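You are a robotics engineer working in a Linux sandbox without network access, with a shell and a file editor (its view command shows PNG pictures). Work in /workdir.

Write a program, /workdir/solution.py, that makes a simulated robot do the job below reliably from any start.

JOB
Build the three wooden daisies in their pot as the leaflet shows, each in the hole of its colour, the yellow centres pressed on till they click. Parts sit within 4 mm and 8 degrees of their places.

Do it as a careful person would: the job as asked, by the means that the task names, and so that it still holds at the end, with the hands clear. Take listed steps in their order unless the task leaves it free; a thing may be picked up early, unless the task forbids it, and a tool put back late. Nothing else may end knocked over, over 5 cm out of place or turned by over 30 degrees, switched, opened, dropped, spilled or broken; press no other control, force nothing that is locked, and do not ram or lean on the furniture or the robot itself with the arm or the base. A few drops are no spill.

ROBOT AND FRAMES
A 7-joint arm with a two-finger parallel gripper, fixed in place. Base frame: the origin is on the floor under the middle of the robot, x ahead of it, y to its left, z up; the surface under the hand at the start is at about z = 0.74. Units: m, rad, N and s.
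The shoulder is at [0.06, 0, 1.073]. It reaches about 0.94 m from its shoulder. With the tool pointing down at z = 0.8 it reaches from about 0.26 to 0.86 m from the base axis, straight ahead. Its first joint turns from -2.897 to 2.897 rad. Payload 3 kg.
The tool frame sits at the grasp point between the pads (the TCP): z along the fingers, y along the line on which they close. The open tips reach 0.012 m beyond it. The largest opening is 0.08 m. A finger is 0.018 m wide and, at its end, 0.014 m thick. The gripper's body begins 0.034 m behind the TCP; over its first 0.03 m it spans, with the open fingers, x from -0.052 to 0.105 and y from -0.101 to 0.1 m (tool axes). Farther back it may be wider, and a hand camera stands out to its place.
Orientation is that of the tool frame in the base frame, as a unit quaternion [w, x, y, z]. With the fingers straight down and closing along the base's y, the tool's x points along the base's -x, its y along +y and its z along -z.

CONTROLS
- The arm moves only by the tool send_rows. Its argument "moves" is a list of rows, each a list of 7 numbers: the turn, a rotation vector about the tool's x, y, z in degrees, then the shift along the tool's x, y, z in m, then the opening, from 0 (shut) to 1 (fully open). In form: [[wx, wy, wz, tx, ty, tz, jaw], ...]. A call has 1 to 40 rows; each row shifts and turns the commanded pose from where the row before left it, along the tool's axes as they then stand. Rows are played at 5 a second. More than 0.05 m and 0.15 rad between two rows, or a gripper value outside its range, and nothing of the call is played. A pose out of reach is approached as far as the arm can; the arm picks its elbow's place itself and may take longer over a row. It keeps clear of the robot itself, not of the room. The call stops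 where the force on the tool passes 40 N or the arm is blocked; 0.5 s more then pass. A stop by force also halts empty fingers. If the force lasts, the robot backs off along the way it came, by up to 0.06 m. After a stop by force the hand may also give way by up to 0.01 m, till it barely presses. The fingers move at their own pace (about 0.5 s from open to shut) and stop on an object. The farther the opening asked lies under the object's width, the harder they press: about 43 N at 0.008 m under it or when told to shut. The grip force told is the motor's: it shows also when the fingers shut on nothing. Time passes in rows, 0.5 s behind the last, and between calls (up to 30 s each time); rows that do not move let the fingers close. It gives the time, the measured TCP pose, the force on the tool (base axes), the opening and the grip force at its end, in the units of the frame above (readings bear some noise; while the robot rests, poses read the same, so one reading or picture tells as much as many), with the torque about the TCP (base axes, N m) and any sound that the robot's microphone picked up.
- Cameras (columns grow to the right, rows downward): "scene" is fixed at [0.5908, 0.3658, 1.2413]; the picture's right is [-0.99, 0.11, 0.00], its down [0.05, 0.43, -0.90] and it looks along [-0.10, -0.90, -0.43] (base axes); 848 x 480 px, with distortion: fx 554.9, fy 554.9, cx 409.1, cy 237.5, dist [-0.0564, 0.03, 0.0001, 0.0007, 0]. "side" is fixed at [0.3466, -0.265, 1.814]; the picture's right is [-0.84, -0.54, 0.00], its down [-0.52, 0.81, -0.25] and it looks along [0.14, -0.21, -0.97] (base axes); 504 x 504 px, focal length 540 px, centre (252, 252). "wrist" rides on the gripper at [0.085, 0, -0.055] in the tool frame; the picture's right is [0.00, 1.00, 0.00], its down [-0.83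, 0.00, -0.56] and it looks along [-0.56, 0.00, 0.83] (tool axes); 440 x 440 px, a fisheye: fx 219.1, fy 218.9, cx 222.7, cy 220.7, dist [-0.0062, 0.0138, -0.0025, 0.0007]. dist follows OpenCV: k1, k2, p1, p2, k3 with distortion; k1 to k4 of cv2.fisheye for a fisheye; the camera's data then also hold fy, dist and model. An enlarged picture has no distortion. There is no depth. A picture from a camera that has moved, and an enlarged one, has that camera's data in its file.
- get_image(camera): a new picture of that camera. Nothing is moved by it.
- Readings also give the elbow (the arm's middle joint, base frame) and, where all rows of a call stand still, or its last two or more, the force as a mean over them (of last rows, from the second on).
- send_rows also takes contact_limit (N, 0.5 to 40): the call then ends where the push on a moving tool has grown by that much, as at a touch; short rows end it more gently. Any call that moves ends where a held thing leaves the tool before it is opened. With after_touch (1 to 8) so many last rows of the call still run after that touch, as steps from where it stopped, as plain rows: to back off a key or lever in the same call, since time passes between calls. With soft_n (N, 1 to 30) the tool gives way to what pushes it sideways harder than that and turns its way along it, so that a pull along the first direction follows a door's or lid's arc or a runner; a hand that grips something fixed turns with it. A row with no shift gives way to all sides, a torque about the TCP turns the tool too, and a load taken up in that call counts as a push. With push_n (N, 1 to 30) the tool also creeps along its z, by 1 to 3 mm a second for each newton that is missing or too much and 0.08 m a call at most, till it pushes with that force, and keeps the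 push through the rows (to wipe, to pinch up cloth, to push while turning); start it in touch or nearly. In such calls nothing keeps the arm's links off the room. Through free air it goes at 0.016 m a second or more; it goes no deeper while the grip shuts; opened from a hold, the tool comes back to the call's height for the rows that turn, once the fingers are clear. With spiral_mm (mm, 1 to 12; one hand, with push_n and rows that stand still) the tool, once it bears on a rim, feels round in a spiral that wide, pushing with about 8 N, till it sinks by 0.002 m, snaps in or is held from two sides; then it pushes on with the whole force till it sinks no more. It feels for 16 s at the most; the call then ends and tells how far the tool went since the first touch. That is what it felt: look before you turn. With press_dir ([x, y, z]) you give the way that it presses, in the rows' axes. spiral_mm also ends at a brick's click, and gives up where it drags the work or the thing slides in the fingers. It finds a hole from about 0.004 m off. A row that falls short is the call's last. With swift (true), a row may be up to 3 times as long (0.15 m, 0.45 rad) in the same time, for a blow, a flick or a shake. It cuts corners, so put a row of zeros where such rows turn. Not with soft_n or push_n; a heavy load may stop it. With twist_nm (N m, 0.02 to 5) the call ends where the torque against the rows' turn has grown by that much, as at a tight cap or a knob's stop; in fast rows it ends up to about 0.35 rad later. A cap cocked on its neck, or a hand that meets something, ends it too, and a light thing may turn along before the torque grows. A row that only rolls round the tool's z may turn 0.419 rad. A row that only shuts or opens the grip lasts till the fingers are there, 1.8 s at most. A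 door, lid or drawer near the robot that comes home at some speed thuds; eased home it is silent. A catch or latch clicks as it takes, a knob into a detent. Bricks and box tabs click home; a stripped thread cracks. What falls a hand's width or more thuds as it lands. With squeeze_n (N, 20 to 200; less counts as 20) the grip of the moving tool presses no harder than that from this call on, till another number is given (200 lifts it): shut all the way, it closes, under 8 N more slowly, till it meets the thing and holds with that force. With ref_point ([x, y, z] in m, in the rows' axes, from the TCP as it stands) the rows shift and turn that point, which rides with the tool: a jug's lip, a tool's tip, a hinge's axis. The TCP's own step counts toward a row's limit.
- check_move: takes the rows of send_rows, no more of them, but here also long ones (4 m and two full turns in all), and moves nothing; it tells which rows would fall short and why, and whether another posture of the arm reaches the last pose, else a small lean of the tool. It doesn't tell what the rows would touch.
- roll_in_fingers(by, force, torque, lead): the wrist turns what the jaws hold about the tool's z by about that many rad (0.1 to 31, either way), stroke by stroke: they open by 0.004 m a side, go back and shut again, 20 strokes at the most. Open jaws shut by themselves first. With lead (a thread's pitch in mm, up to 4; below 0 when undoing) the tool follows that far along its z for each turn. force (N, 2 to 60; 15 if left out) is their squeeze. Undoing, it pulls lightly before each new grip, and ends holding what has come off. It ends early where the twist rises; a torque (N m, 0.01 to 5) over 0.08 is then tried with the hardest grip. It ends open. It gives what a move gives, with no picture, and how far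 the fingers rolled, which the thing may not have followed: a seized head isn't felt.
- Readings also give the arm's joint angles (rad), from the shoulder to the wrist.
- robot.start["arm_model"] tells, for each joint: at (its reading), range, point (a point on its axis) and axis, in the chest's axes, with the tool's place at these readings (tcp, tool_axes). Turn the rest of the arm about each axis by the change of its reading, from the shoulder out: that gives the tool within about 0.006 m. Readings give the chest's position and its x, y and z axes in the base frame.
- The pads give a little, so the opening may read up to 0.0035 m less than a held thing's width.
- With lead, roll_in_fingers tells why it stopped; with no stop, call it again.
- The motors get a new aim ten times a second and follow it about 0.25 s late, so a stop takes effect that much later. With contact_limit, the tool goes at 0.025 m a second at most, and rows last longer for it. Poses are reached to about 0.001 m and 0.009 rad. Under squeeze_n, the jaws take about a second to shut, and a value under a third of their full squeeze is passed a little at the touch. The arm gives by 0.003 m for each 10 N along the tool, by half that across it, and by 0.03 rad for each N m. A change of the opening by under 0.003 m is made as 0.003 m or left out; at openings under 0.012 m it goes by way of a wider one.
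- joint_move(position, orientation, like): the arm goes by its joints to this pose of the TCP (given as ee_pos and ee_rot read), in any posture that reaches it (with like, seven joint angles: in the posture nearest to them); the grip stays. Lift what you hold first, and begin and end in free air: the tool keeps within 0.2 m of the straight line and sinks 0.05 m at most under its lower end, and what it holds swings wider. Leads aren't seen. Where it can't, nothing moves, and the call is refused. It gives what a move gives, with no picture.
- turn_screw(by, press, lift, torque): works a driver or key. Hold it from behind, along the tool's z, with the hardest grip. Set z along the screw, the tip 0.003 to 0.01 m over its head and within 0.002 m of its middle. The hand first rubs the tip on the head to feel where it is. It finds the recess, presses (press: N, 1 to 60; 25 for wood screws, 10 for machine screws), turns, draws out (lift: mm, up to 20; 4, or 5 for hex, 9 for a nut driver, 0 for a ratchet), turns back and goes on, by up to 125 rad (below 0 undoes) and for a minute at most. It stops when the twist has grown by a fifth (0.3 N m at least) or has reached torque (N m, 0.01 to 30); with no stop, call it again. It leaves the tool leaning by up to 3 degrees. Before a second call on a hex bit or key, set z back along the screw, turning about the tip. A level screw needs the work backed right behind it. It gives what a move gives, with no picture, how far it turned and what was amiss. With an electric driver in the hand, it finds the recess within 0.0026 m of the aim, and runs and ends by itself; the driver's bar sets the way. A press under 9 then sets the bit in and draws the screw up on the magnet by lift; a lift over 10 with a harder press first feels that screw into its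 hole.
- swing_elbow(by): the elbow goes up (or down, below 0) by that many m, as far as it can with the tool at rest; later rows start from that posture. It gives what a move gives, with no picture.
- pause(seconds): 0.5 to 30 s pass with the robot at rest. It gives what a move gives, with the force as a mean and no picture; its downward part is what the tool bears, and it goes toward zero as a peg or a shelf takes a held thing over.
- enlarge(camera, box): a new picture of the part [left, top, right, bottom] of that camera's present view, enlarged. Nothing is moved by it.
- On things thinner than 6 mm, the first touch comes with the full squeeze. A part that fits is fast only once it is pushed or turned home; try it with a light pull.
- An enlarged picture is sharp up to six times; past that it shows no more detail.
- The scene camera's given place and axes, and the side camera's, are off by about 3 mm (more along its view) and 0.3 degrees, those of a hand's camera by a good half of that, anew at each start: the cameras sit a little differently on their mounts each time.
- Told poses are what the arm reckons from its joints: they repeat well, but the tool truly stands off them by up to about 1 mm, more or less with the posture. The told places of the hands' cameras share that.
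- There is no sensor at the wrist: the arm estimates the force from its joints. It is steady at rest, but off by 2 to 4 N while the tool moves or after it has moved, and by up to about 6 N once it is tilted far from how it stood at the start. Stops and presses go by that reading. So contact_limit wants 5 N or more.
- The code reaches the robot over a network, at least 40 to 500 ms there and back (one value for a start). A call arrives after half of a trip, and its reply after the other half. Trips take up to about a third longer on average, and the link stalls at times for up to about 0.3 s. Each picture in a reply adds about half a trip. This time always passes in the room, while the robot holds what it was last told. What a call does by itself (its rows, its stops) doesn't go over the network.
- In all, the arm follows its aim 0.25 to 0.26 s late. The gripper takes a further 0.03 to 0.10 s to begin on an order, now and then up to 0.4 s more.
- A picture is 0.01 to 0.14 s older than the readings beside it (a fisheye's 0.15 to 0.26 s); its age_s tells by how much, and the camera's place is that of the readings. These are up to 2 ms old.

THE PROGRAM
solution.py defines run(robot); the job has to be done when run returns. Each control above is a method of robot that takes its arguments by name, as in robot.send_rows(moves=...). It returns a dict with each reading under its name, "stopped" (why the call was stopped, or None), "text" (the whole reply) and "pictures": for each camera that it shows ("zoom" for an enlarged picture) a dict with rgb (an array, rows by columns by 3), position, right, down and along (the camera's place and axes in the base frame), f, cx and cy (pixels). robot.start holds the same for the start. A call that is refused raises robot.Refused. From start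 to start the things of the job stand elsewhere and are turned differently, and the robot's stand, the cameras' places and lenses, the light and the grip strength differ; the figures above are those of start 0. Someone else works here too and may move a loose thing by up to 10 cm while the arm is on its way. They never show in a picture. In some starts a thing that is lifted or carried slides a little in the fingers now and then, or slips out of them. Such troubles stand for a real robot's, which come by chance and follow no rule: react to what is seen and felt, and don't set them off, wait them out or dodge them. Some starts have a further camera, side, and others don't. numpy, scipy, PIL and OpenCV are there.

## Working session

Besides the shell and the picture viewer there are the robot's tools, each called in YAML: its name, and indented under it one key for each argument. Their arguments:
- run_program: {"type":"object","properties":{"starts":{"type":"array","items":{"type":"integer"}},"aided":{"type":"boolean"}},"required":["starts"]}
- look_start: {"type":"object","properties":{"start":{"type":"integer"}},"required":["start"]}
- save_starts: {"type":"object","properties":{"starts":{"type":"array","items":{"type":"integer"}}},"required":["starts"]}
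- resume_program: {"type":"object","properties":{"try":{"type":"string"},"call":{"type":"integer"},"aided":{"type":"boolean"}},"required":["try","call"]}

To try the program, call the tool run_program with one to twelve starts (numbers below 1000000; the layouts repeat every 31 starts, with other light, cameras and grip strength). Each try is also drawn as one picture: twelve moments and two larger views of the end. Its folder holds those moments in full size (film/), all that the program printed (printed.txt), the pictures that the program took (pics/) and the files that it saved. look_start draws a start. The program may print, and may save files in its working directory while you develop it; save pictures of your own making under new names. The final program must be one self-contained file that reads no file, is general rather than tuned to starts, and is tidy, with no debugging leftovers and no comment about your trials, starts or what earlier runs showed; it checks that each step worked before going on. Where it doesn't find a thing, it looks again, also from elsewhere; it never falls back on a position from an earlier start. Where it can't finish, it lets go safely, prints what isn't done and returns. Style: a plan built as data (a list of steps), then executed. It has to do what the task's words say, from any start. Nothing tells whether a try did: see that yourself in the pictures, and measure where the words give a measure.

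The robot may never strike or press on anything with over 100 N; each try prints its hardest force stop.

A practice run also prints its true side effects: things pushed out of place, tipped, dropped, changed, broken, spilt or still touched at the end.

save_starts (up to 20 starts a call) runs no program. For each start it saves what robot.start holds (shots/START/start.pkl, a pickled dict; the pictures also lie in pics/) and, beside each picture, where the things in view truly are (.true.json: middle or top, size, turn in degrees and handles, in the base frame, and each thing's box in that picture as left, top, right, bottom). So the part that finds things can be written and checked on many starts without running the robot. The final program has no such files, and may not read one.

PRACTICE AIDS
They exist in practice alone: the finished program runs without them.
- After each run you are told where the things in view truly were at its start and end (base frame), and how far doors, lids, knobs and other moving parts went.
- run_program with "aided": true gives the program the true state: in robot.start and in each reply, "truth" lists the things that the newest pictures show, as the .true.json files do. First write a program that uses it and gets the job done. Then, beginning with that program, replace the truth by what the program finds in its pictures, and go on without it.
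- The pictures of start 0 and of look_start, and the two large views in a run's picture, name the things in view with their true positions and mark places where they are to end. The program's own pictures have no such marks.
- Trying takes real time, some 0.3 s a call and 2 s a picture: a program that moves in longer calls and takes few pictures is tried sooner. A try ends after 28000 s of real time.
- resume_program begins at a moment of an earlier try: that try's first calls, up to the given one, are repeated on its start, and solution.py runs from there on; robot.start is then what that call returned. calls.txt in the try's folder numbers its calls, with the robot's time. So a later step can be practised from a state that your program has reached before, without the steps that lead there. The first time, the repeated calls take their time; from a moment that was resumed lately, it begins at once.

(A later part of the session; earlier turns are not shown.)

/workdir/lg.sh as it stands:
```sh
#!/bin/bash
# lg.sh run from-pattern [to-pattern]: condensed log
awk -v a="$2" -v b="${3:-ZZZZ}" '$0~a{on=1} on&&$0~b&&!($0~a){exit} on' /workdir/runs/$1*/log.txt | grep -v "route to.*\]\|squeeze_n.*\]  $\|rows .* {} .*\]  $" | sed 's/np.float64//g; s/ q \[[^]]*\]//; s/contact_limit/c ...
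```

```bash
cd /workdir && cat dev/p6_job.py
```

```text
# ---------------------------------------------------------------- building

TRIES = 6
DETOUR_COST = 6.0
RELEASE_PLAY = 4 * MM
CENTRE_FREE_DEPTH = 7 * MM
NUDGES = np.array([(0, 0), (1.6, 0), (-1.6, 0), (0, 1.5), (0, -1.5), (3.2, 0), (-3.2, 0)]) * MM


@dataclass(eq=False)
class Choice:
    """A part and a grasp; with a spot, the part is first set down there to be taken anew."""
    cost: float
    part: Part
    grasp: Grasp
    spot: np.ndarray = None


def hover_height(kind, T, tool):
    """How far over a grasp the fingertips are clear of the part."""
    return max(apply(T, kind.corners)[:, 2].max() - tool[2, 3] + 26 * MM, 30 * MM)


def travel_on_stem(kind, hold, scene, daisy):
    """Heights of a part's foot over its seat: where it meets its mate, where it enters
    the close fit, and where the fingers let go of it."""
    if kind.is_stem:
        return HOLE_DEPTH, HOLE_DEPTH, 0.0
    stem = scene.stack(daisy)[0]
    seat = apply(inverse(stem.pose), scene.seat(kind, daisy)[:3, 3])[2]
    top = stem.kind.height - seat
    if kind.name == 'leaf sleeve':
        return top, stem.kind.neck - seat, top - inverse(hold)[2, 3] - 28 * MM
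    return top, top, top - CENTRE_FREE_DEPTH if kind.name == 'yellow centre' else 0.0


class Builder(Lookout):
    """Picks parts up and builds them in."""

    # choosing

    def best_placing(self, kind, hold, daisy, scene):
        """The cost of building in a part that is held so, and its turn on its seat; or None."""
        room, seat = Room(scene.solids()), scene.seat(kind, daisy)
        meet, _, release = travel_on_stem(kind, hold, scene, daisy)
        found = []
        for spin in kind.spins():
            tool = seat @ upright(release * UP, spin) @ inverse(hold)
            cost = awkwardness(self.hand.chain, room, tool, kind.width + 2 * RELEASE_PLAY,
                               max(meet - release + 20 * MM, 45 * MM))
            found += [] if cost is None else [(cost, spin)]
        return min(found, default=None)

    def best_setting_down(self, kind, hold, near, scene):
        """The cost of setting a held part on a free spot of the board, and its pose there; or None."""
        room = Room([(piece, T) for piece, T in scene.screens()])
        spots = [apply(scene.board, (x, y, 0)) for x in np.arange(-0.34, 0.35, 0.04)
                 for y in (-0.125, -0.09)]
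        free = [room.gaps((spot + 10 * MM * UP)[None], 0.0, 0.1).min() for spot in spots]
        order = np.argsort([0.05 * np.linalg.norm(spot - near) - gap for spot, gap in zip(spots, free)])
        room, found = Room(scene.solids()), []
        tips = (0,) if kind.is_stem else (0, -10, 10) if kind.order == 2 else (0, -13, 13, -26, 26)
        for spot in (spots[i] for i in order[:6] if free[i] > kind.radius + 25 * MM):
            for tip, heading in itertools.product(tips, np.arange(0, 360, 30) * DEG):
                axes = turn(heading * UP) @ turn(hold[1, :3] * tip * DEG)
                T = pose(spot + (0.3 * MM - (kind.corners @ axes[2]).min()) * UP, axes)
                tool = T @ inverse(hold)
                if tool[2, 2] < -np.cos(STEEPEST_LEAN):
                    cost = awkwardness(self.hand.chain, room, tool, kind.width + 2 * RELEASE_PLAY, 0.04)
                    found += [] if cost is None else [(cost + (tip / 25) ** 2, T)]
            if found and not kind.is_stem:
                return min(found, key=lambda entry: entry[0])
        return None

    def reachable_grasps(self, part, scene):
        """The grasps that the robot can come down to, each with what that costs."""
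        others, everything = Room(scene.solids([part])), Room([(p, part.pose) for p in part.kind.bulk])
        for grasp in grasps(part.kind, part.pose, scene.floor(part.middle())):
            tool = part.pose @ inverse(grasp.hold)
            if everything.gaps(apply(tool, PALM_SKIN), 2 * MM).min() > 0:
                cost = awkwardness(self.hand.chain, others, tool, grasp.opening,
                                   hover_height(part.kind, part.pose, tool))
                if cost is not None:
                    yield grasp, grasp.cost + cost

    def choices(self, part, daisy):
        """The ways to get a part to a daisy, or without a daisy to a free spot; the best first."""
        kind, scene, found, ends = part.kind, self.scene, [], {}
        rest = replace(scene, parts=[other for other in scene.parts if other is not part])
        reachable = sorted(self.reachable_grasps(part, scene), key=lambda entry: entry[1])
        for detour in (False, True) if daisy else (True,):
            for grasp, cost in reachable:
                cost += DETOUR_COST if detour else (grasp.tilt / (35 * DEG)) ** 2
                if len(found) > 3 and cost > sorted(choice.cost for choice in found)[3] - 0.5:
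                    continue
                skew = wrap(bearing(grasp.hold[1, :2]), np.pi) if kind.order == 2 else 0
                key = detour, *np.round([grasp.tilt, skew, 200 * grasp.hold[2, 3]], 1)
                if key not in ends:
                    ends[key] = (self.best_setting_down(kind, grasp.hold, part.middle(), rest) if detour
                                 else self.best_placing(kind, grasp.hold, daisy, rest))
                if ends[key] is not None:
                    end_cost, end = ends[key]
                    found.append(Choice(cost + end_cost, part, grasp, detour or None))
        return sorted(found, key=lambda choice: choice.cost)

    # picking up and setting down

    def come_over(self, choices):
        """Bring the open fingers over the first choice that has a clear way, and give that."""
        hand = self.hand
        for choice in choices[:8]:
            tool = choice.part.pose @ inverse(choice.grasp.hold)
            hand.grip(choice.grasp.opening)
            legs = self.way_to(shifted(tool, hover_height(choice.part.kind, choice.part.pose, tool) * UP))
            if legs:
                hand.go(legs)
                return choice
        raise Mishap('no grasp can be reached')

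    def look_again(self, part):
        """Measure a loose part from close by; it may have been moved since it was seen."""
        scene, kind = self.scene, part.kind
        view = self.hand.close_up(part.middle(), kind.radius + 8 * MM)
        screens = scene.screens([part])
        if kind.is_stem and lean_of(part.pose) < 10 * DEG:
            T, score = fit(kind, part.pose, [view], (1, 1, 0.5, 0.6, 0.6, 0), 3 * MM, screens, pivot=np.zeros(3))
        else:
            T, score = refit(kind, part.pose, [view], scene, screens)
        if score < 0.3 or np.linalg.norm(apply(T, kind.middle) - part.middle()) > 6 * MM:
            scene.parts.remove(part)
            self.last_seen = part.middle()
            raise Mishap(f'the {kind.name} is not where it was')
        part.pose = T

    def pick(self, choice):
        hand, scene, part, kind = self.hand, self.scene, choice.part, choice.part.kind
        self.look_again(part)
        known = list(scene.parts)
        self.search([None], part.middle(), 0.1)
        if scene.parts != known:
            raise Mishap(f'things have moved near the {kind.name}')
        tool = part.pose @ inverse(choice.grasp.hold)
        stopped = hand.feel(shifted(tool, 4 * MM * UP), stride=5 * MM)
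        if not stopped:
            hand.settle(shifted(tool, 4 * MM * UP), PAD_Z * UP, 0.5 * MM)
            stopped = hand.feel(tool)
        scene.parts.remove(part)
        self.last_seen = part.middle()
        if stopped and hand.tool[2, 3] > tool[2, 3] + 2.5 * MM:
            raise Mishap(f'the fingers touched something over the {kind.name}')
        hand.grip(0.0)
        self.load, self.hold = kind, inverse(hand.tool) @ part.pose
        self.hold = shifted(self.hold, -apply(self.hold, kind.grip_span.mean() * UP) * [0, 1, 0])
        if not self.holding():
            raise Mishap(f'the fingers did not close on the {kind.name}')
        stopped = hand.shift(32 * MM * UP, stride=6 * MM)
        if stopped:
            raise Mishap(f'lifting the {kind.name}: {stopped}')
        self.measure_hold()

    def holding(self):
        return -4.5 * MM < self.hand.opening - self.load.width < 3 * MM and self.hand.opening > 3 * MM

    def measure_hold(self):
        """Find the held part in the fingers; it may have slid."""
        hand, kind = self.hand, self.load
        if not self.holding():
            raise Mishap(f'the {kind.name} has left the fingers')
        view = hand.close_up(apply(hand.tool @ self.hold, kind.middle), 0.9 * kind.radius + 12 * MM)
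        pivot = kind.grip_span.mean() * UP
        about, down = pose(apply(self.hold, pivot)), -hand.tool[2, :3] * [1, 0, 1]
        guesses = [shifted(about @ pose(axes=turn([0, tip * DEG, 0])) @ inverse(about) @ self.hold,
                           slide * MM * down)
                   for slide in (0, 3, 6.5) for tip in ((0, -3, 3) if kind.is_stem else (0, -9, 9))]
        leeway = (1.2, 1.2, 1.2, 1, 3, 3) if kind.order else (0.7, 1, 1.5, 1, 0.5, 1)
        hold, score = best_fit(kind, guesses, [view], leeway, 2.5 * MM, held=True, pivot=pivot)
        if score < 0.3:
            raise Mishap(f'the {kind.name} does not show in the fingers')
        self.hold = hold

    def let_go(self):
        """Open the fingers and draw them up; gives the pose in which the part was left."""
        hand, kind = self.hand, self.load
        T, self.load = hand.tool @ self.hold, None
        self.last_seen = apply(T, kind.middle)
        hand.grip(min(kind.width + 2 * RELEASE_PLAY, FULL_OPENING))
        hand.shift(hover_height(kind, T, hand.tool) * UP, stride=8 * MM)
        return T

    def set_down(self):
        """Put the held part on a free spot of the board."""
        hand, scene, kind = self.hand, self.scene, self.load
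        best = self.best_setting_down(kind, self.hold, hand.tool[:3, 3], scene)
        if best is None:
            raise Mishap(f'there is no free spot for the {kind.name}')
        tool = best[1] @ inverse(self.hold)
        self.travel(shifted(tool, 20 * MM * UP))
        hand.feel(tool)
        T = self.let_go()
        part = Part(kind, upright((*T[:2, 3], scene.board[2, 3]), spin_of(T)))
        scene.parts.append(part)
        self.look_again(part)

    def fetch(self, kind, daisy):
        """Take a part of a kind in a grasp that will also do at its daisy."""
        for _ in range(3):
            if not self.scene.loose(kind) and self.last_seen is not None:
                self.search_near(self.last_seen)
            if not self.scene.loose(kind):
                self.search_table()
            choices = [choice for part in self.scene.loose(kind) for choice in self.choices(part, daisy)]
            choice = self.come_over(sorted(choices, key=lambda choice: choice.cost))
            self.pick(choice)
            if not choice.spot:
                return
            self.set_down()
        raise Mishap(f'no grasp of the {kind.name} will do')

    # building in

    def mate_view(self, kind, daisy):
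        """A view of the hole or the stem that the held part goes to."""
        hand, scene = self.hand, self.scene
        meet = travel_on_stem(kind, self.hold, scene, daisy)[0]
        view = hand.close_up(apply(scene.seat(kind, daisy), (meet - 12 * MM * (not kind.is_stem)) * UP), 0.032)
        view.hand += [(piece, view.tool @ self.hold) for piece in kind.bulk]
        return view

    def measure_pot(self, views):
        scene = self.scene
        screens = [(piece, T) for piece, T in scene.screens() if piece not in POT.bulk]
        pot, score = fit(POT, scene.pot, views, (2, 2, 0.3, 0, 0, 0.3), 3 * MM, screens)
        if score < 0.3:
            raise Mishap('the hole does not show')
        scene.pot = pot

    def measure_daisy(self, daisy, views):
        """Find how a stem leans in its hole: by its top bloom, or by itself if it has none."""
        scene = self.scene
        stem, *rest = scene.stack(daisy)
        top = next((part for part in rest[::-1] if part.kind.name.endswith('bloom')), stem)
        plumb, pivot = upright(stem.pose[:3, 3], spin_of(stem.pose)), top.kind.height * UP
        leans = [(0, 0, 0), *circle(1.4 * DEG, 0, 4)]
        guesses = [top.pose] + [plumb @ pose(axes=turn(lean)) @ inverse(stem.pose) @ top.pose
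                                for lean in leans]
        leeway = (1.2, 1.2, 0, 0.3, 0.3, 0) if top is stem else (1.5, 1.5, 0.3, 1, 1, 3)
        T, score = best_fit(top.kind, guesses, views, leeway, 2 * MM, scene.screens([top, stem]), pivot=pivot)
        if score < 0.25:
            raise Mishap(f'the {top.kind.name} does not show')
        scene.lean(daisy, apply(T, pivot))

    def come_to_mate(self, kind, daisy, over):
        """Go to a pose over the held part's seat, and measure that from there and from beside."""
        hand, room, views = self.hand, Room(self.scene.solids()), []
        asides = [shifted(over, 15 * MM * UP + side * over[:3, 1]) for side in (0.05, -0.05, 0.03, -0.03)]
        costs = [awkwardness(hand.chain, room, T, hand.opening, 0.0) for T in asides]
        for _, k in sorted((cost + k // 2, k) for k, cost in enumerate(costs) if cost is not None):
            legs = self.way_to(asides[k])
            if legs:
                hand.go(legs)
                views.append(self.mate_view(kind, daisy))
                break
        self.travel(over)
        views.append(self.mate_view(kind, daisy))
        if kind.is_stem:
            self.measure_pot(views)
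        else:
            self.measure_daisy(daisy, views)

    def thread(self, daisy):
        """Put the held stem into its hole, or the held part on its stem."""
        hand, scene, kind = self.hand, self.scene, self.load
        best = self.best_placing(kind, self.hold, daisy, scene)
        if best is None:
            self.set_down()
            raise Mishap(f'the {kind.name} has to be taken another way')

        def tool_at(height, nudge=(0, 0)):
            tool = scene.seat(kind, daisy) @ upright(height * UP, best[1]) @ inverse(self.hold)
            return shifted(tool, turn(heading_and_lean(tool)[0] * UP) @ [*nudge, 0])

        def height_of_foot():
            if not self.holding():
                raise Mishap(f'the {kind.name} has left the fingers')
            return (inverse(scene.seat(kind, daisy)) @ hand.tool @ self.hold)[2, 3]

        meet, enter, release = travel_on_stem(kind, self.hold, scene, daisy)
        self.come_to_mate(kind, daisy, tool_at(meet + 16 * MM))
        for mouth in sorted({meet, enter}, reverse=True):
            for nudge in NUDGES:
                if mouth == meet:
                    self.measure_hold()
                if not hand.feel(tool_at(mouth + 3.5 * MM, nudge)):
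                    hand.settle(tool_at(mouth + 3.5 * MM, nudge), self.hold[:3, 3], 0.3 * MM)
                    hand.feel(tool_at(mouth - 5.5 * MM, nudge), stride=2.3 * MM)
                print(f'  nudge {nudge / MM} reached {(height_of_foot() - mouth) / MM:.1f}')
                if height_of_foot() < mouth - 3.5 * MM:
                    break
                hand.shift((mouth + 6 * MM - height_of_foot()) * UP, stride=4 * MM)
            else:
                raise Mishap(f'the {kind.name} did not go in')
        if not kind.is_stem:
            scene.lean(daisy, scene.stack(daisy)[0].pose[:3, 3] + UP)
        hand.feel(tool_at(release - 1.5 * MM, nudge), stride=3 * MM)
        print(f'  reached {height_of_foot() / MM:.1f} of {release / MM:.1f}')
        height_of_foot()
        self.let_go()

    def confirm(self, kind, daisy):
        """Look whether a part sits on its seat, and if so count it as built in."""
        scene = self.scene
        seat = scene.seat(kind, daisy)
        view = self.hand.close_up(apply(seat, kind.middle), kind.radius + 8 * MM)
        if kind.is_stem:
            T, score = fit(kind, seat, [view], (0.5, 0.5, 1, 0.7, 0.7, 0), 3 * MM, scene.screens(), pivot=HOLE_DEPTH * UP)
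        else:
            T, score = fit(kind, seat, [view], (1, 1, 2, 1, 1, 6), 4 * MM, scene.screens())
        if score < 0.25:
            raise Mishap(f'the {kind.name} does not show on its seat')
        scene.parts.append(Part(kind, seat @ upright((0, 0, 0), spin_of(T) - spin_of(seat)), daisy))

    def mount(self, name, daisy):
        kind = KINDS[name]
        if self.load is None:
            self.fetch(kind, daisy)
        self.thread(daisy)
        self.confirm(kind, daisy)

    def press(self, name, daisy):
        """Press a centre home with the shut fingertips."""
        hand, scene = self.hand, self.scene
        centre = scene.stack(daisy)[-1]
        room = Room(scene.solids([centre]))
        top = apply(centre.pose, (centre.kind.height + 2 * MM) * UP)
        poses = [pose(top - TIP_Z * axes[:, 2], axes) for tilt in (0, -8, 8)
                 for axes in (tool_axes(heading, tilt * DEG) for heading in np.arange(0, 360, 15) * DEG)]
        costs = [awkwardness(hand.chain, room, shifted(T, -5 * MM * UP), 0.0, 0.03) for T in poses]
        ranked = sorted((cost + 40 * (1 + T[2, 2]) + 0.2 * np.linalg.norm(turn_between(hand.tool, T)), k)
                        for k, (T, cost) in enumerate(zip(poses, costs)) if cost is not None)
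        if not ranked:
            raise Mishap('the centre cannot be pressed')
        tool = poses[ranked[0][1]]
        hand.grip(0.0)
        self.travel(shifted(tool, 15 * MM * UP))
        hand.feel(shifted(tool, 3 * MM * UP))
        hand.settle(shifted(tool, 3 * MM * UP), TIP_Z * UP, 0.4 * MM)
        clicks, rest = hand.clicks, hand.force[2]
        for _ in range(10):
            drift = (hand.tool[:3, 3] - tool[:3, 3]) * [1, 1, 0]
            stopped = hand.shift(-3 * MM * UP - drift, stride=1.1 * MM)
            print(f'  press {hand.tool[:3, 3] / MM} {hand.force} {hand.clicks - clicks}')
            if stopped or hand.clicks > clicks or hand.force[2] - rest > 33:
                break
        hand.follow(straight(hand.aim, tool[:3, 3] + 25 * MM * UP - hand.aim[:3, 3], 6 * MM))
        if hand.clicks == clicks:
            raise Mishap('the centre did not click')

    def make_room(self):
        """Move the parts that could not be taken once the daisies stand."""
        scene = self.scene
        later = replace(scene, parts=[part for part in scene.parts if not part.kind.is_stem])
        for step in PLAN:
            if step.action == 'mount' and step.part.startswith(('large', 'leaf')) or 'stem' in str(step.part):
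                kind = KINDS[step.part]
                later.parts.append(Part(kind, later.seat(kind, step.daisy), step.daisy))
        for part in later.loose():
            if next(self.reachable_grasps(part, later), None) is None:
                choices = self.choices(part, None)
                if choices:
                    self.pick(self.come_over(choices))
                    self.set_down()

    def withdraw(self):
        if not self.look_at(self.scene.pot[:3, 3], 0.38):
            raise Mishap('there is no clear way up')

    def recover(self):
        """Back off after a mishap, and forget a load that is gone."""
        hand = self.hand
        if self.load is not None and not self.holding():
            self.last_seen, self.load = hand.tool[:3, 3], None
            hand.grip(min(hand.opening + 12 * MM, FULL_OPENING))
        hand.shift(30 * MM * UP, stride=8 * MM)


# ---------------------------------------------------------------- the job

@dataclass(frozen=True)
class Step:
    action: str
    part: str = None
    daisy: str = None

    def __str__(self):
        words = self.action.replace('_', ' ')
        return f'{words} the {self.part} of the {self.daisy} daisy' if self.part else words


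DAISIES = ('blue', 'pink', 'white')
PLAN = [
    Step('survey'),
    Step('make_room'),
    *(Step('mount', f'{daisy} stem', daisy) for daisy in DAISIES),
    *(Step('mount', 'leaf sleeve', daisy) for daisy in DAISIES),
    *(Step('mount', f'large {daisy} bloom', daisy) for daisy in DAISIES),
    Step('mount', 'small white bloom', 'pink'),
    Step('mount', 'small pink bloom', 'white'),
    *(Step(action, 'yellow centre', daisy) for daisy in DAISIES for action in ('mount', 'press')),
    Step('withdraw'),
]


def carry_out(builder, step):
    arguments = (step.part, step.daisy) if step.part else ()
    for _ in range(TRIES):
        try:
            getattr(builder, step.action)(*arguments)
            return True
        except Mishap as mishap:
            print(f'{step}: {mishap}')
            builder.recover()
    return False


def run(robot):
    builder = Builder(robot)
    for done, step in enumerate(PLAN):
        if not carry_out(builder, step):
            print('Not done:', '; '.join(map(str, PLAN[done:])))
            return
    print('The three daisies are built.')
```

```bash
cd /workdir && cat dev/dbg.py dev/reg.py dev/lib.py dev/t3.py; ls runs
```

```text
# ======== practice logging (not part of the final program)
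import os, sys, time, pickle
np.set_printoptions(precision=2,suppress=True,linewidth=190)
_LOG=open('log.txt','w'); _T0=time.time(); _N=[0]; _TRUTH={}; _CALLS=[0]
def log(*a): print(f'[{time.time()-_T0:5.0f} c{_CALLS[0]}]',*a,file=_LOG,flush=True)
_print=print
def print(*a,**k):
    if 'file' in k or not str(a[0]).startswith('  '): _print(*a,**k)
    if 'file' not in k: log('PRINT',*a)
def ps(T): return f"{np.round(T[:3,3]*1000,1)} lean {lean_of(T)/DEG:.1f} spin {spin_of(T)/DEG:.1f}"
def pt(T):
    h,l=heading_and_lean(T); return f"{np.round(T[:3,3]*1000,1)} head {h/DEG:.0f} tilt {-l[1]/DEG:.0f} roll {l[0]/DEG:.0f}"
def overlay(shape,T,view,screens=(),held=False):
    im=np.ascontiguousarray(np.clip(view.rgb,0,255).astype(np.uint8)[:,:,::-1])
    W=view.tool@T if held else T
    ch,outer=outline(shape,W,view,screens,200)
    for (u,v),o in zip(view.project(apply(W,shape.edges[ch,0])),outer):
        cv2.circle(im,(int(u*16),int(v*16)),11,(0,0,255) if o else (0,255,255),-1,cv2.LINE_AA,4)
    return im
def _name(shape): return getattr(shape,'name',None) or [k for k,v in globals().items() if v is shape][0]
def _near(name,p):
    n={'yellow centre':'daisy centre','blue stem':'short stem','pink stem':'medium stem','white stem':'long stem'}.get(name,name)
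    c=[t for t in _TRUTH.get('all',[]) if t['name']==n]
    if not c: return ''
    t=min(c,key=lambda t:np.linalg.norm(t['centre']-p)); return f"err {(p-t['centre'])*1000} (true yaw {t['yaw']} tilt {t['tilt']})"
_PICS={}
class _P(pickle.Pickler):
    def persistent_id(s,o):
        if isinstance(o,View): return ('view',*o.lens['_id'],o.camera,o.tool,o.hand,o._bal)
        if isinstance(o,(Convex,Shape)): return ('obj',GER[id(o)])
_vinit=View.__init__
def _vi(self,picture,camera=None,tool=None,opening=0.0,balance=(1,1,1)):
    _vinit(self,picture,camera,tool,opening,balance); self._bal=balance
View.__init__=_vi
_fit=fit
def fit(shape,guess,views,leeway,reach=4*MM,screens=(),held=False,pivot=None,most=260):
    T,s=_fit(shape,guess,views,leeway,reach,screens,held,pivot,most)
    who=sys._getframe(1).f_code.co_name
    if most>=200 and who not in ('find_leaflet','<listcomp>','<dictcomp>','best_fit'): _report(who,shape,guess,views,leeway,reach,screens,held,pivot,T,s)
    return T,s
_best=best_fit
def best_fit(shape,guesses,views,leeway,reach=4*MM,screens=(),held=False,pivot=None):
    T,s=_best(shape,guesses,views,leeway,reach,screens,held,pivot)
    _report(sys._getframe(1).f_code.co_name,shape,guesses[0],views,leeway,reach,screens,held,pivot,T,s); return T,s
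def _report(who,shape,guess,views,leeway,reach,screens,held,pivot,T,s):
    if 1:
        _N[0]+=1; name=_name(shape); W=views[-1].tool@T if held and views else T
        log(f'  fit#{_N[0]} {who} {name}{" held" if held else ""} n={len(views)} score {s:.2f} {ps(T) if not held else T[:3,3]*1000} moved {(T[:3,3]-guess[:3,3])*1000} {turn_between(guess,T)/DEG}',_near(name,apply(W,shape.middle)))
        os.makedirs('fits',exist_ok=True)
        _P(open(f'fits/{_N[0]:03d}.pkl','wb')).dump(dict(shape=shape,guess=guess,views=views,leeway=leeway,reach=reach,screens=list(screens),held=held,pivot=pivot,result=T,score=s,who=who,truth=_TRUTH.get('all')))
        if views: cv2.imwrite(f'fits/{_N[0]:03d}.jpg',np.hstack([overlay(shape,T,v,screens,held) for v in views]))
class _Robot:
    def __init__(s,r): s._r=r; s.start=r.start; s.Refused=r.Refused
    def __getattr__(s,n):
        f=getattr(s._r,n)
        def g(**k):
            _CALLS[0]+=1
            try: r=f(**k)
            except Exception as e: log('REFUSED',n,e); raise
            for c,p in (r.get('pictures') or {}).items(): p['_id']=(_CALLS[0],c)
            if r.get('truth') is not None:
                seen=r['truth']; _TRUTH['all']=seen+[t for t in _TRUTH.get('all',[]) if not any(u['name']==t['name'] and (np.linalg.norm(np.subtract(u['centre'],t['centre']))<.02 or t['name'] not in('daisy centre','leaf sleeve')) for u in seen)]
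            if n=='send_rows':
                o={a:b for a,b in k.items() if a!='moves'}
                if o or r['stopped'] or r.get('heard') or len(k['moves'])>3: log(f'    rows {len(k["moves"])} {o} ->',np.array(r['ee_pos'])*1000,'F',r['ft_force'],'open',r['opening'],r['finger_force'],'q',np.array(r['joint angles']),(r['stopped'] or '')[:150],r.get('heard') or '')
            return r
        return g
_identify=identify
def identify(sightings,scene,screens):
    t=time.time(); p=_identify(sightings,scene,screens); f=sightings[0]
    log('identify',f.colour,len(sightings),'at',apply(inverse(scene.board),f.middle)*1000,f'area {f.area*1e6:.0f} len {f.length*1000:.0f} ->',p and p.kind.name,f'{time.time()-t:.1f}s')
    if p is None: _N[0]+=1; log(f'  pic#{_N[0]}'); cv2.imwrite(f'fits/{_N[0]:03d}.jpg',np.hstack([np.clip(s.view.rgb,0,255).astype(np.uint8)[:,:,::-1] for s in sightings]))
    return p
_route=route
def route(chain,room,angles,start,goal,skin):
    t=time.time(); legs=_route(chain,room,angles,start,goal,skin)
    log('  route to',pt(goal),legs and [len(l) for l in legs],f'{time.time()-t:.1f}s'); return legs
_choices=Builder.choices
def _ch(self,part,daisy):
    t=time.time(); c=_choices(self,part,daisy)
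    log(' choices',part.kind.name,apply(inverse(self.scene.board),part.middle())*1000,len(c),[(round(x.cost,1),round(x.grasp.tilt/DEG),bool(x.spot)) for x in c[:4]],f'{time.time()-t:.1f}s'); return c
Builder.choices=_ch
_carry=carry_out
def carry_out(builder,step):
    log('=== STEP',step); r=_carry(builder,step); sc=builder.scene
    if step.action=='survey' and r: pickle.dump(dict(pot=sc.pot,board=sc.board,leaflet=sc.leaflet,parts=[(p.kind.name,p.pose) for p in sc.parts]),open('scene.pkl','wb'))
    return r
_run=run
def run(robot):
    try: _run(_Robot(robot))
    except Exception:
        import traceback; log(traceback.format_exc()); raise
REG={}
for _n,_s in [*KINDS.items(),('POT',POT),('BOARD',BOARD),('LEAFLET',LEAFLET),('TIPS',OPEN_FINGERTIPS)]:
    REG[_n]=_s
    for _a in ('pieces','bulk'):
        for _i,_p in enumerate(getattr(_s,_a)): REG[f'{_n}.{_a}.{_i}']=_p
for _i,_p in enumerate(PALM+FINGERS[1]+FINGERS[-1]+[WALL]): REG[f'hand.{_i}']=_p
GER={id(v):k for k,v in REG.items()}
"""offline helpers: exec the program parts, load pictures and replay logged fits"""
import glob,json,pickle,sys,time,os
_src=''.join(open(f).read() for f in sorted(glob.glob('/workdir/dev/p[0-9]*.py')))
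exec(compile(_src,'sol','exec'),globals())
exec(open('/workdir/dev/vis.py').read(),globals())
exec(open('/workdir/dev/reg.py').read(),globals())
def picture(run,n,cam='zoom'):
    # n = the dbg call number (as in log.txt and calls.txt)
    calls=[int(l.split()[0]) for l in open(f'{run}/calls.txt') if l.split()[-1] in('enlarge','get_image')]
    files=sorted((f for f in os.listdir(f'{run}/pics') if f.endswith('.png') and not f.startswith('000_')),key=lambda f:int(f.split('_')[0]))
    f=f'{run}/pics/'+files[calls.index(n)]
    p=json.load(open(f[:-3]+'json')); p['rgb']=cv2.imread(f)[:,:,::-1]; return p
def load_fit(run,n):
    class U(pickle.Unpickler):
        def persistent_load(s,k):
            if k[0]=='obj': return REG[k[1]]
            _,num,cam,camera,tool,hand,bal=k
            v=View(picture(run,num,cam),camera,tool,0.0,bal); v.hand=hand; return v
    return U(open(f'{run}/fits/{n:03d}.pkl','rb')).load()
exec(open('/workdir/dev/lib.py').read())
run=sys.argv[1]
for f in sorted(glob.glob(run+'/fits/*.pkl')):
    n=int(f[-7:-4]); d=load_fit(run,n)
    if d['who'] not in sys.argv[2:]: continue
    T,s=fit(d['shape'],d['guess'],d['views'],d['leeway'],d['reach'],d['screens'],d['held'],d['pivot'])
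    print(n,d['who'],getattr(d['shape'],'name',''),f"{d['score']:.2f} -> {s:.2f}",(T[:3,3]-d['result'][:3,3])*1000)
002_start0
004_start1
005_start1
006_start1
007_start1
008_start1
009_start1
010_start1
011_start1
012_start4
013_start4
014_start14
014_start2
014_start3
014_start7
```

```bash
cd /workdir && ls runs/014_start14 runs/014_start14/film; cat runs/014_start14/printed.txt; ./lg.sh 014_start14 "STEP mount the small pink" | tail -120
```

```text
runs/014_start14:
calls.txt
film
film.png
fits
log.txt
pics
printed.txt
scene.pkl
solution.py

runs/014_start14/film:
00_0s.png
01_23s.png
02_62s.png
03_91s.png
04_115s.png
05_152s.png
06_199s.png
07_249s.png
08_316s.png
09_416s.png
10_513s.png
11_632s.png
The three daisies are built.
[ 488 c324] === STEP mount the small pink bloom of the white daisy
[ 489 c324] choices small pink bloom [243.61 -14.61 9.64] 9 [((2.5), 0, False), ((2.5), 0, False), ((2.5), 0, False), ((2.6), 0, False)] 0.7s
[ 493 c327] fit#93 refit small pink bloom n=1 score 0.80 [ 635. -174.9 754.3] lean 0.0 spin 45.1 moved [ 0.17 -0.86 -0.43] [-0.01 0.04 -0.05] err [-0.03 0.13 -0.74] (yaw -90.0 tilt 0)
[ 493 c327] fit#94 refit small pink bloom n=1 score 0.76 [ 634.9 -174.9 754.4] lean 0.0 spin 45.1 moved [-0.06 -0.03 -0.7 ] [0. 0. 0.] err [-0.09 0.09 -0.65] (yaw -90.0 tilt 0)
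[ 494 c329] rows 6 {'cl': 6} -> [ 634.6 -174.7 772.3] F [-0.8, 0.2, 2.0] open 0.0448 0.0 
[ 495 c330] rows 1 {'cl': 6} -> [ 634.7 -174.8 768.1] F [-1.6, 0.4, 2.6] open 0.0448 0.1 
[ 500 c333] fit#95 measure_hold small pink bloom held n=1 score 0.67 [-1.06 -0.08 13.81] moved [-0.74 -0.06 -0.24] [ 0.5 -0.42 -0.03] err [ 0.45 0.13 -1.13] (yaw -90.0 tilt 1)
[ 506 c337] fit#96 measure_daisy large white bloom n=2 score 0.61 [668.8 69.7 909.6] lean 0.4 spin -89.2 moved [-0.87 -0.54 -0.3 ] [-0.26 -0.34 -0.09] err [-0.21 -0.23 -0.38] (yaw 163.0 tilt 0)
[ 508 c338] fit#97 measure_hold small pink bloom held n=1 score 0.69 [-1.12 -0.06 13.83] moved [-0.05 0.02 0.02] [0.18 0.19 0.14] err [-0.08 0.65 -0.68] (yaw -45.0 tilt 0)
[ 509 c339] rows 3 {'cl': 6} -> [667.9 69.4 958.5] F [-1.0, 0.5, 1.1] open 0.0328 33.1 
[ 517 c348] rows 4 {'cl': 6} -> [668.5 69.2 948.7] F [-1.0, 1.6, 1.8] open 0.0328 33.1 
[ 517 c348] PRINT nudge [0. 0.] reached -6.0
[ 520 c349] rows 5 {'cl': 6} -> [668.5 68.9 936.7] F [-0.9, -1.4, 3.5] open 0.0328 32.8 
[ 520 c349] PRINT reached -1.0 of 0.0
[ 525 c352] fit#98 confirm small pink bloom n=1 score 0.70 [669.5 69.6 923.4] lean 0.0 spin -89.7 moved [-0.15 -0.64 -0.54] [-0.01 0.03 -0.05] err [ 0.48 -0.37 -0.62] (yaw -45.0 tilt 0)
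[ 526 c352] === STEP mount the yellow centre of the blue daisy
[ 529 c352] choices yellow centre [-295.52 -98.68 8.16] 10 [((1.6), 0, False), ((1.7), 0, False), ((1.7), 0, False), ((1.7), 0, False)] 3.0s
[ 532 c352] choices yellow centre [-239.67 -151.55 7.97] 10 [((1.7), 0, False), ((1.7), 0, False), ((1.7), 0, False), ((1.7), 0, False)] 3.2s
[ 535 c352] choices yellow centre [ 108.84 -149.48 7.56] 6 [((2.0), -7, False), ((2.0), -7, False), ((2.0), -7, False), ((2.0), -7, False)] 3.0s
[ 541 c355] fit#99 refit yellow centre n=1 score 0.72 [550.7 364.7 748.3] lean 2.0 spin 1.5 moved [ 0.93 -0.28 -1.38] [-1.95 0.23 1.5 ] err [-0.31 -0.06 -0.18] (yaw 115.0 tilt 0)
[ 541 c355] fit#100 refit yellow centre n=1 score 0.71 [550.6 364.7 748.5] lean 0.0 spin 1.7 moved [-0.02 0.04 -0.56] [-0. -0. 0.21] err [-0.36 -0.27 -0.01] (yaw 115.0 tilt 0)
[ 543 c357] rows 6 {'cl': 6} -> [551.2 364.9 767.1] F [-1.9, 0.0, 2.2] open 0.028 0.2 
[ 544 c359] rows 2 {'cl': 6} -> [550.9 364.6 763.1] F [-1.9, 0.6, 2.6] open 0.028 0.0 
[ 547 c362] fit#101 measure_hold yellow centre held n=1 score 0.68 [-1.26 -0.12 15.16] moved [-1.15 -0.13 0.65] [-0.38 -0.09 -0.09] err [-0.36 0.69 -0.71] (yaw 115.0 tilt 0)
[ 559 c366] fit#102 measure_daisy large blue bloom n=2 score 0.70 [610.3 33.6 859.5] lean 0.5 spin -89.8 moved [ 0.35 -1.54 -0.5 ] [ 0.52 0.03 -0.01] err [ 0.27 -0.42 -0.53] (yaw -18.0 tilt 0)
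[ 560 c367] fit#103 measure_hold yellow centre held n=1 score 0.70 [-1.36 -0.1 15.25] moved [-0.1 0.02 0.09] [-0.24 -0.06 0.01] err [-1.14 0.06 -1.26] (yaw -141.0 tilt 0)
[ 562 c368] rows 3 {'cl': 6} -> [611.8 32.9 901.4] F [-0.3, 0.6, 0.1] open 0.0165 32.9 
[ 566 c369] rows 4 {'cl': 6} -> [612. 33.2 892.9] F [-1.1, 0.4, 2.6] open 0.0165 33.4 
[ 566 c369] PRINT nudge [0. 0.] reached -5.3
[ 571 c370] rows 2 {'cl': 6} -> [611.7 34.1 889.9] F [-0.9, -0.8, 2.1] open 0.0165 33.0 
[ 571 c370] PRINT reached 0.7 of 2.0
[ 576 c373] fit#104 confirm yellow centre n=1 score 0.69 [610.1 34.1 875.1] lean 0.4 spin -92.9 moved [ 0.1 -1.06 1.15] [ 0.36 0.08 -3.24] err [ 0.04 0.07 -0.38] (yaw -141.0 tilt 0)
[ 576 c373] === STEP press the yellow centre of the blue daisy
[ 579 c376] rows 3 {'cl': 6} -> [610.5 35.1 906.1] F [-0.5, 0.4, 1.2] open 0.0 25.6 
[ 583 c384] PRINT press [609.7 34.8 903.4] [-0.6 -0.8 0.6] 0
[ 586 c385] PRINT press [610.2 34.6 902.2] [-0.5 -0.7 4.6] 0
[ 592 c386] PRINT press [610.7 35.9 902. ] [-1.5 -1. 11.5] 0
[ 598 c387] PRINT press [611.1 35.4 901.8] [-1.5 -1.6 15.5] 0
[ 603 c388] rows 3 {} -> [610.3 35.3 900.9] F [-2.4, -0.5, 18.9] open 0.0 25.7 snap
[ 603 c388] PRINT press [610.3 35.3 900.9] [-2.4 -0.5 18.9] 1
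[ 607 c389] === STEP mount the yellow centre of the pink daisy
[ 610 c389] choices yellow centre [-239.67 -151.55 7.97] 4 [((1.5), 0, False), ((1.5), 0, False), ((1.5), 0, False), ((1.5), 0, False)] 3.0s
[ 614 c389] choices yellow centre [ 108.84 -149.48 7.56] 4 [((1.8), -7, False), ((1.8), -7, False), ((1.8), -7, False), ((1.8), -7, False)] 3.6s
[ 620 c392] fit#105 refit yellow centre n=1 score 0.73 [497.9 309.2 748.1] lean 1.6 spin -1.4 moved [ 0.91 0.21 -1.44] [-1.56 0.28 -1.4 ] err [-0.09 0.43 -0.42] (yaw 87.0 tilt 0)
[ 620 c392] fit#106 refit yellow centre n=1 score 0.73 [497.9 309.2 748.3] lean 0.0 spin -1.4 moved [-0.01 0. -0.79] [-0. -0. -0.02] err [-0.14 0.23 -0.25] (yaw 87.0 tilt 0)
[ 622 c394] rows 6 {'cl': 6} -> [498. 309.5 766.1] F [-0.9, 0.9, 1.3] open 0.028 0.1 
[ 622 c395] rows 1 {'cl': 6} -> [498.4 309.4 763. ] F [-1.3, -0.6, 1.1] open 0.028 0.1 
[ 625 c398] fit#107 measure_hold yellow centre held n=1 score 0.64 [-0.34 -0.12 14.76] moved [-0.67 -0.12 -0.08] [-0.34 -0.1 -0.25] err [ 0.3 0.23 -0.63] (yaw 86.0 tilt 0)
[ 633 c402] fit#108 measure_daisy small white bloom n=2 score 0.68 [609.8 105.1 893.2] lean 0.1 spin -90.1 moved [ 0.01 -0.12 -0.76] [ 0.08 0.01 -0.08] err [-0.21 0.12 -0.75] (yaw -45.0 tilt 0)
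[ 634 c403] fit#109 measure_hold yellow centre held n=1 score 0.58 [-0.24 -0.13 14.69] moved [ 0.1 -0.01 -0.07] [-0.13 -0.22 -0.13] err [ 0.06 0.91 -0.69] (yaw 43.0 tilt 1)
[ 635 c404] rows 3 {'cl': 6} -> [609.7 105.4 929.1] F [-1.4, -1.8, 0.8] open 0.0171 32.5 
[ 639 c406] rows 5 {'cl': 6} -> [609.7 105. 920.4] F [-1.0, 0.1, 1.6] open 0.0171 33.1 
[ 639 c406] PRINT nudge [0. 0.] reached -5.3
[ 643 c407] rows 2 {'cl': 6} -> [609.4 105. 917.6] F [-0.9, -1.0, 2.5] open 0.0171 33.0 
[ 643 c407] PRINT reached 0.9 of 2.0
[ 647 c410] fit#110 confirm yellow centre n=1 score 0.67 [609.5 105.2 902.7] lean 0.6 spin -90.3 moved [-0.29 -0.03 0.73] [-0.57 -0.03 -0.62] err [ 0.57 0.21 -0.76] (yaw 43.0 tilt 0)
[ 647 c410] === STEP press the yellow centre of the pink daisy
[ 650 c413] rows 3 {'cl': 6} -> [609.6 105.3 934.5] F [-1.2, 0.2, 1.1] open 0.0 25.4 
[ 650 c414] PRINT press [609.9 105.3 931.3] [0.1 1.2 0.8] 0
[ 653 c415] PRINT press [610.5 105.5 930.7] [-0.1 0.7 6.2] 0
[ 659 c416] PRINT press [609.8 105.1 930. ] [-1.8 0.3 10.8] 0
[ 666 c417] PRINT press [610.8 105.4 929.7] [-1.7 0.9 13.5] 0
[ 673 c418] PRINT press [610.5 104.9 927.8] [-1.5 0.1 16.6] 0
[ 679 c419] PRINT press [609.4 105.2 925.5] [-0.8 1.8 16.2] 0
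[ 685 c420] rows 3 {} -> [610.6 105.3 922.7] F [-1.2, 0.9, 18.9] open 0.0 26.0 snap
[ 685 c420] PRINT press [610.6 105.3 922.7] [-1.2 0.9 18.9] 1
[ 693 c421] === STEP mount the yellow centre of the white daisy
[ 696 c421] choices yellow centre [ 108.84 -149.48 7.56] 4 [((1.8), -7, False), ((1.8), -7, False), ((1.8), -7, False), ((1.8), -7, False)] 3.4s
[ 701 c424] fit#111 refit yellow centre n=1 score 0.80 [499.7 -40.1 748.6] lean 1.2 spin -0.8 moved [-0.02 -0.57 -0.49] [-0.3 1.18 -0.79] err [-0.19 -0.02 0.11] (yaw 158.0 tilt 0)
[ 701 c424] fit#112 refit yellow centre n=1 score 0.80 [499.7 -40.1 748.8] lean 0.0 spin -0.8 moved [ 0. -0. -0.29] [0. 0. 0.02] err [-0.34 -0.06 0.26] (yaw 158.0 tilt 0)
[ 702 c426] rows 5 {'cl': 6} -> [495.4 -40.9 768.5] F [-0.7, 0.6, 2.2] open 0.028 0.1 
[ 703 c427] rows 2 {'cl': 6} -> [495.3 -41.1 763.9] F [0.2, 1.1, 1.7] open 0.028 0.1 
[ 707 c430] fit#113 measure_hold yellow centre held n=1 score 0.40 [-7.25 -0.06 14.56] moved [-0.84 -0.07 0.05] [0.03 0.11 0.04] err [-0.38 -0.03 -1.14] (yaw 158.0 tilt 0)
[ 715 c434] fit#114 measure_daisy small pink bloom n=2 score 0.62 [668.7 69.2 923.5] lean 0.2 spin -89.8 moved [-0.9 -1.06 -0.42] [-0.16 -0.07 -0.04] err [-0.26 -0.79 -0.5 ] (yaw -45.0 tilt 0)
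[ 716 c435] fit#115 measure_hold yellow centre held n=1 score 0.56 [-6.26 -0.11 14.74] moved [ 0.99 -0.05 0.18] [-2.54 8.5 0.02] err [-0.17 0.73 -0.71] (yaw -156.0 tilt 0)
[ 718 c436] rows 4 {'cl': 6} -> [665.4 63.2 958.3] F [-1.5, 0.7, -0.1] open 0.0165 32.8 
[ 722 c437] rows 4 {'cl': 6} -> [664.7 63.6 950.2] F [-2.3, -1.1, 1.0] open 0.0165 33.3 
[ 722 c437] PRINT nudge [0. 0.] reached -5.3
[ 727 c438] rows 2 {'cl': 6} -> [666.3 65.2 948.3] F [-2.7, -0.9, 2.4] open 0.0165 32.9 
[ 727 c438] PRINT reached 1.8 of 2.0
[ 733 c441] fit#116 confirm yellow centre n=1 score 0.64 [667.9 66.7 932.9] lean 0.4 spin -89.4 moved [-1.75 -3.61 1.01] [ 0.09 -0.37 0.31] err [-0.13 0.7 -0.58] (yaw -154.0 tilt 2)
[ 733 c441] === STEP press the yellow centre of the white daisy
[ 735 c444] rows 3 {'cl': 6} -> [669.7 70.8 963.5] F [-0.1, -0.6, 0.1] open 0.0 22.5 
[ 738 c449] PRINT press [669.6 70.5 961. ] [-0.7 0. 0.1] 0
[ 741 c450] PRINT press [670. 70.5 960.5] [-0.6 0.4 3. ] 0
[ 746 c451] PRINT press [669.3 70.3 960.1] [ 0.1 -0.3 9.1] 0
[ 753 c452] PRINT press [670.4 70. 959.8] [-1. -1.3 14.5] 0
[ 758 c453] rows 3 {} -> [670. 70.5 959. ] F [-1.8, -1.7, 16.7] open 0.0 22.5 snap
[ 758 c453] PRINT press [670. 70.5 959. ] [-1.8 -1.7 16.7] 1
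[ 763 c454] === STEP withdraw
[ 765 c455] PRINT The three daisies are built.
```

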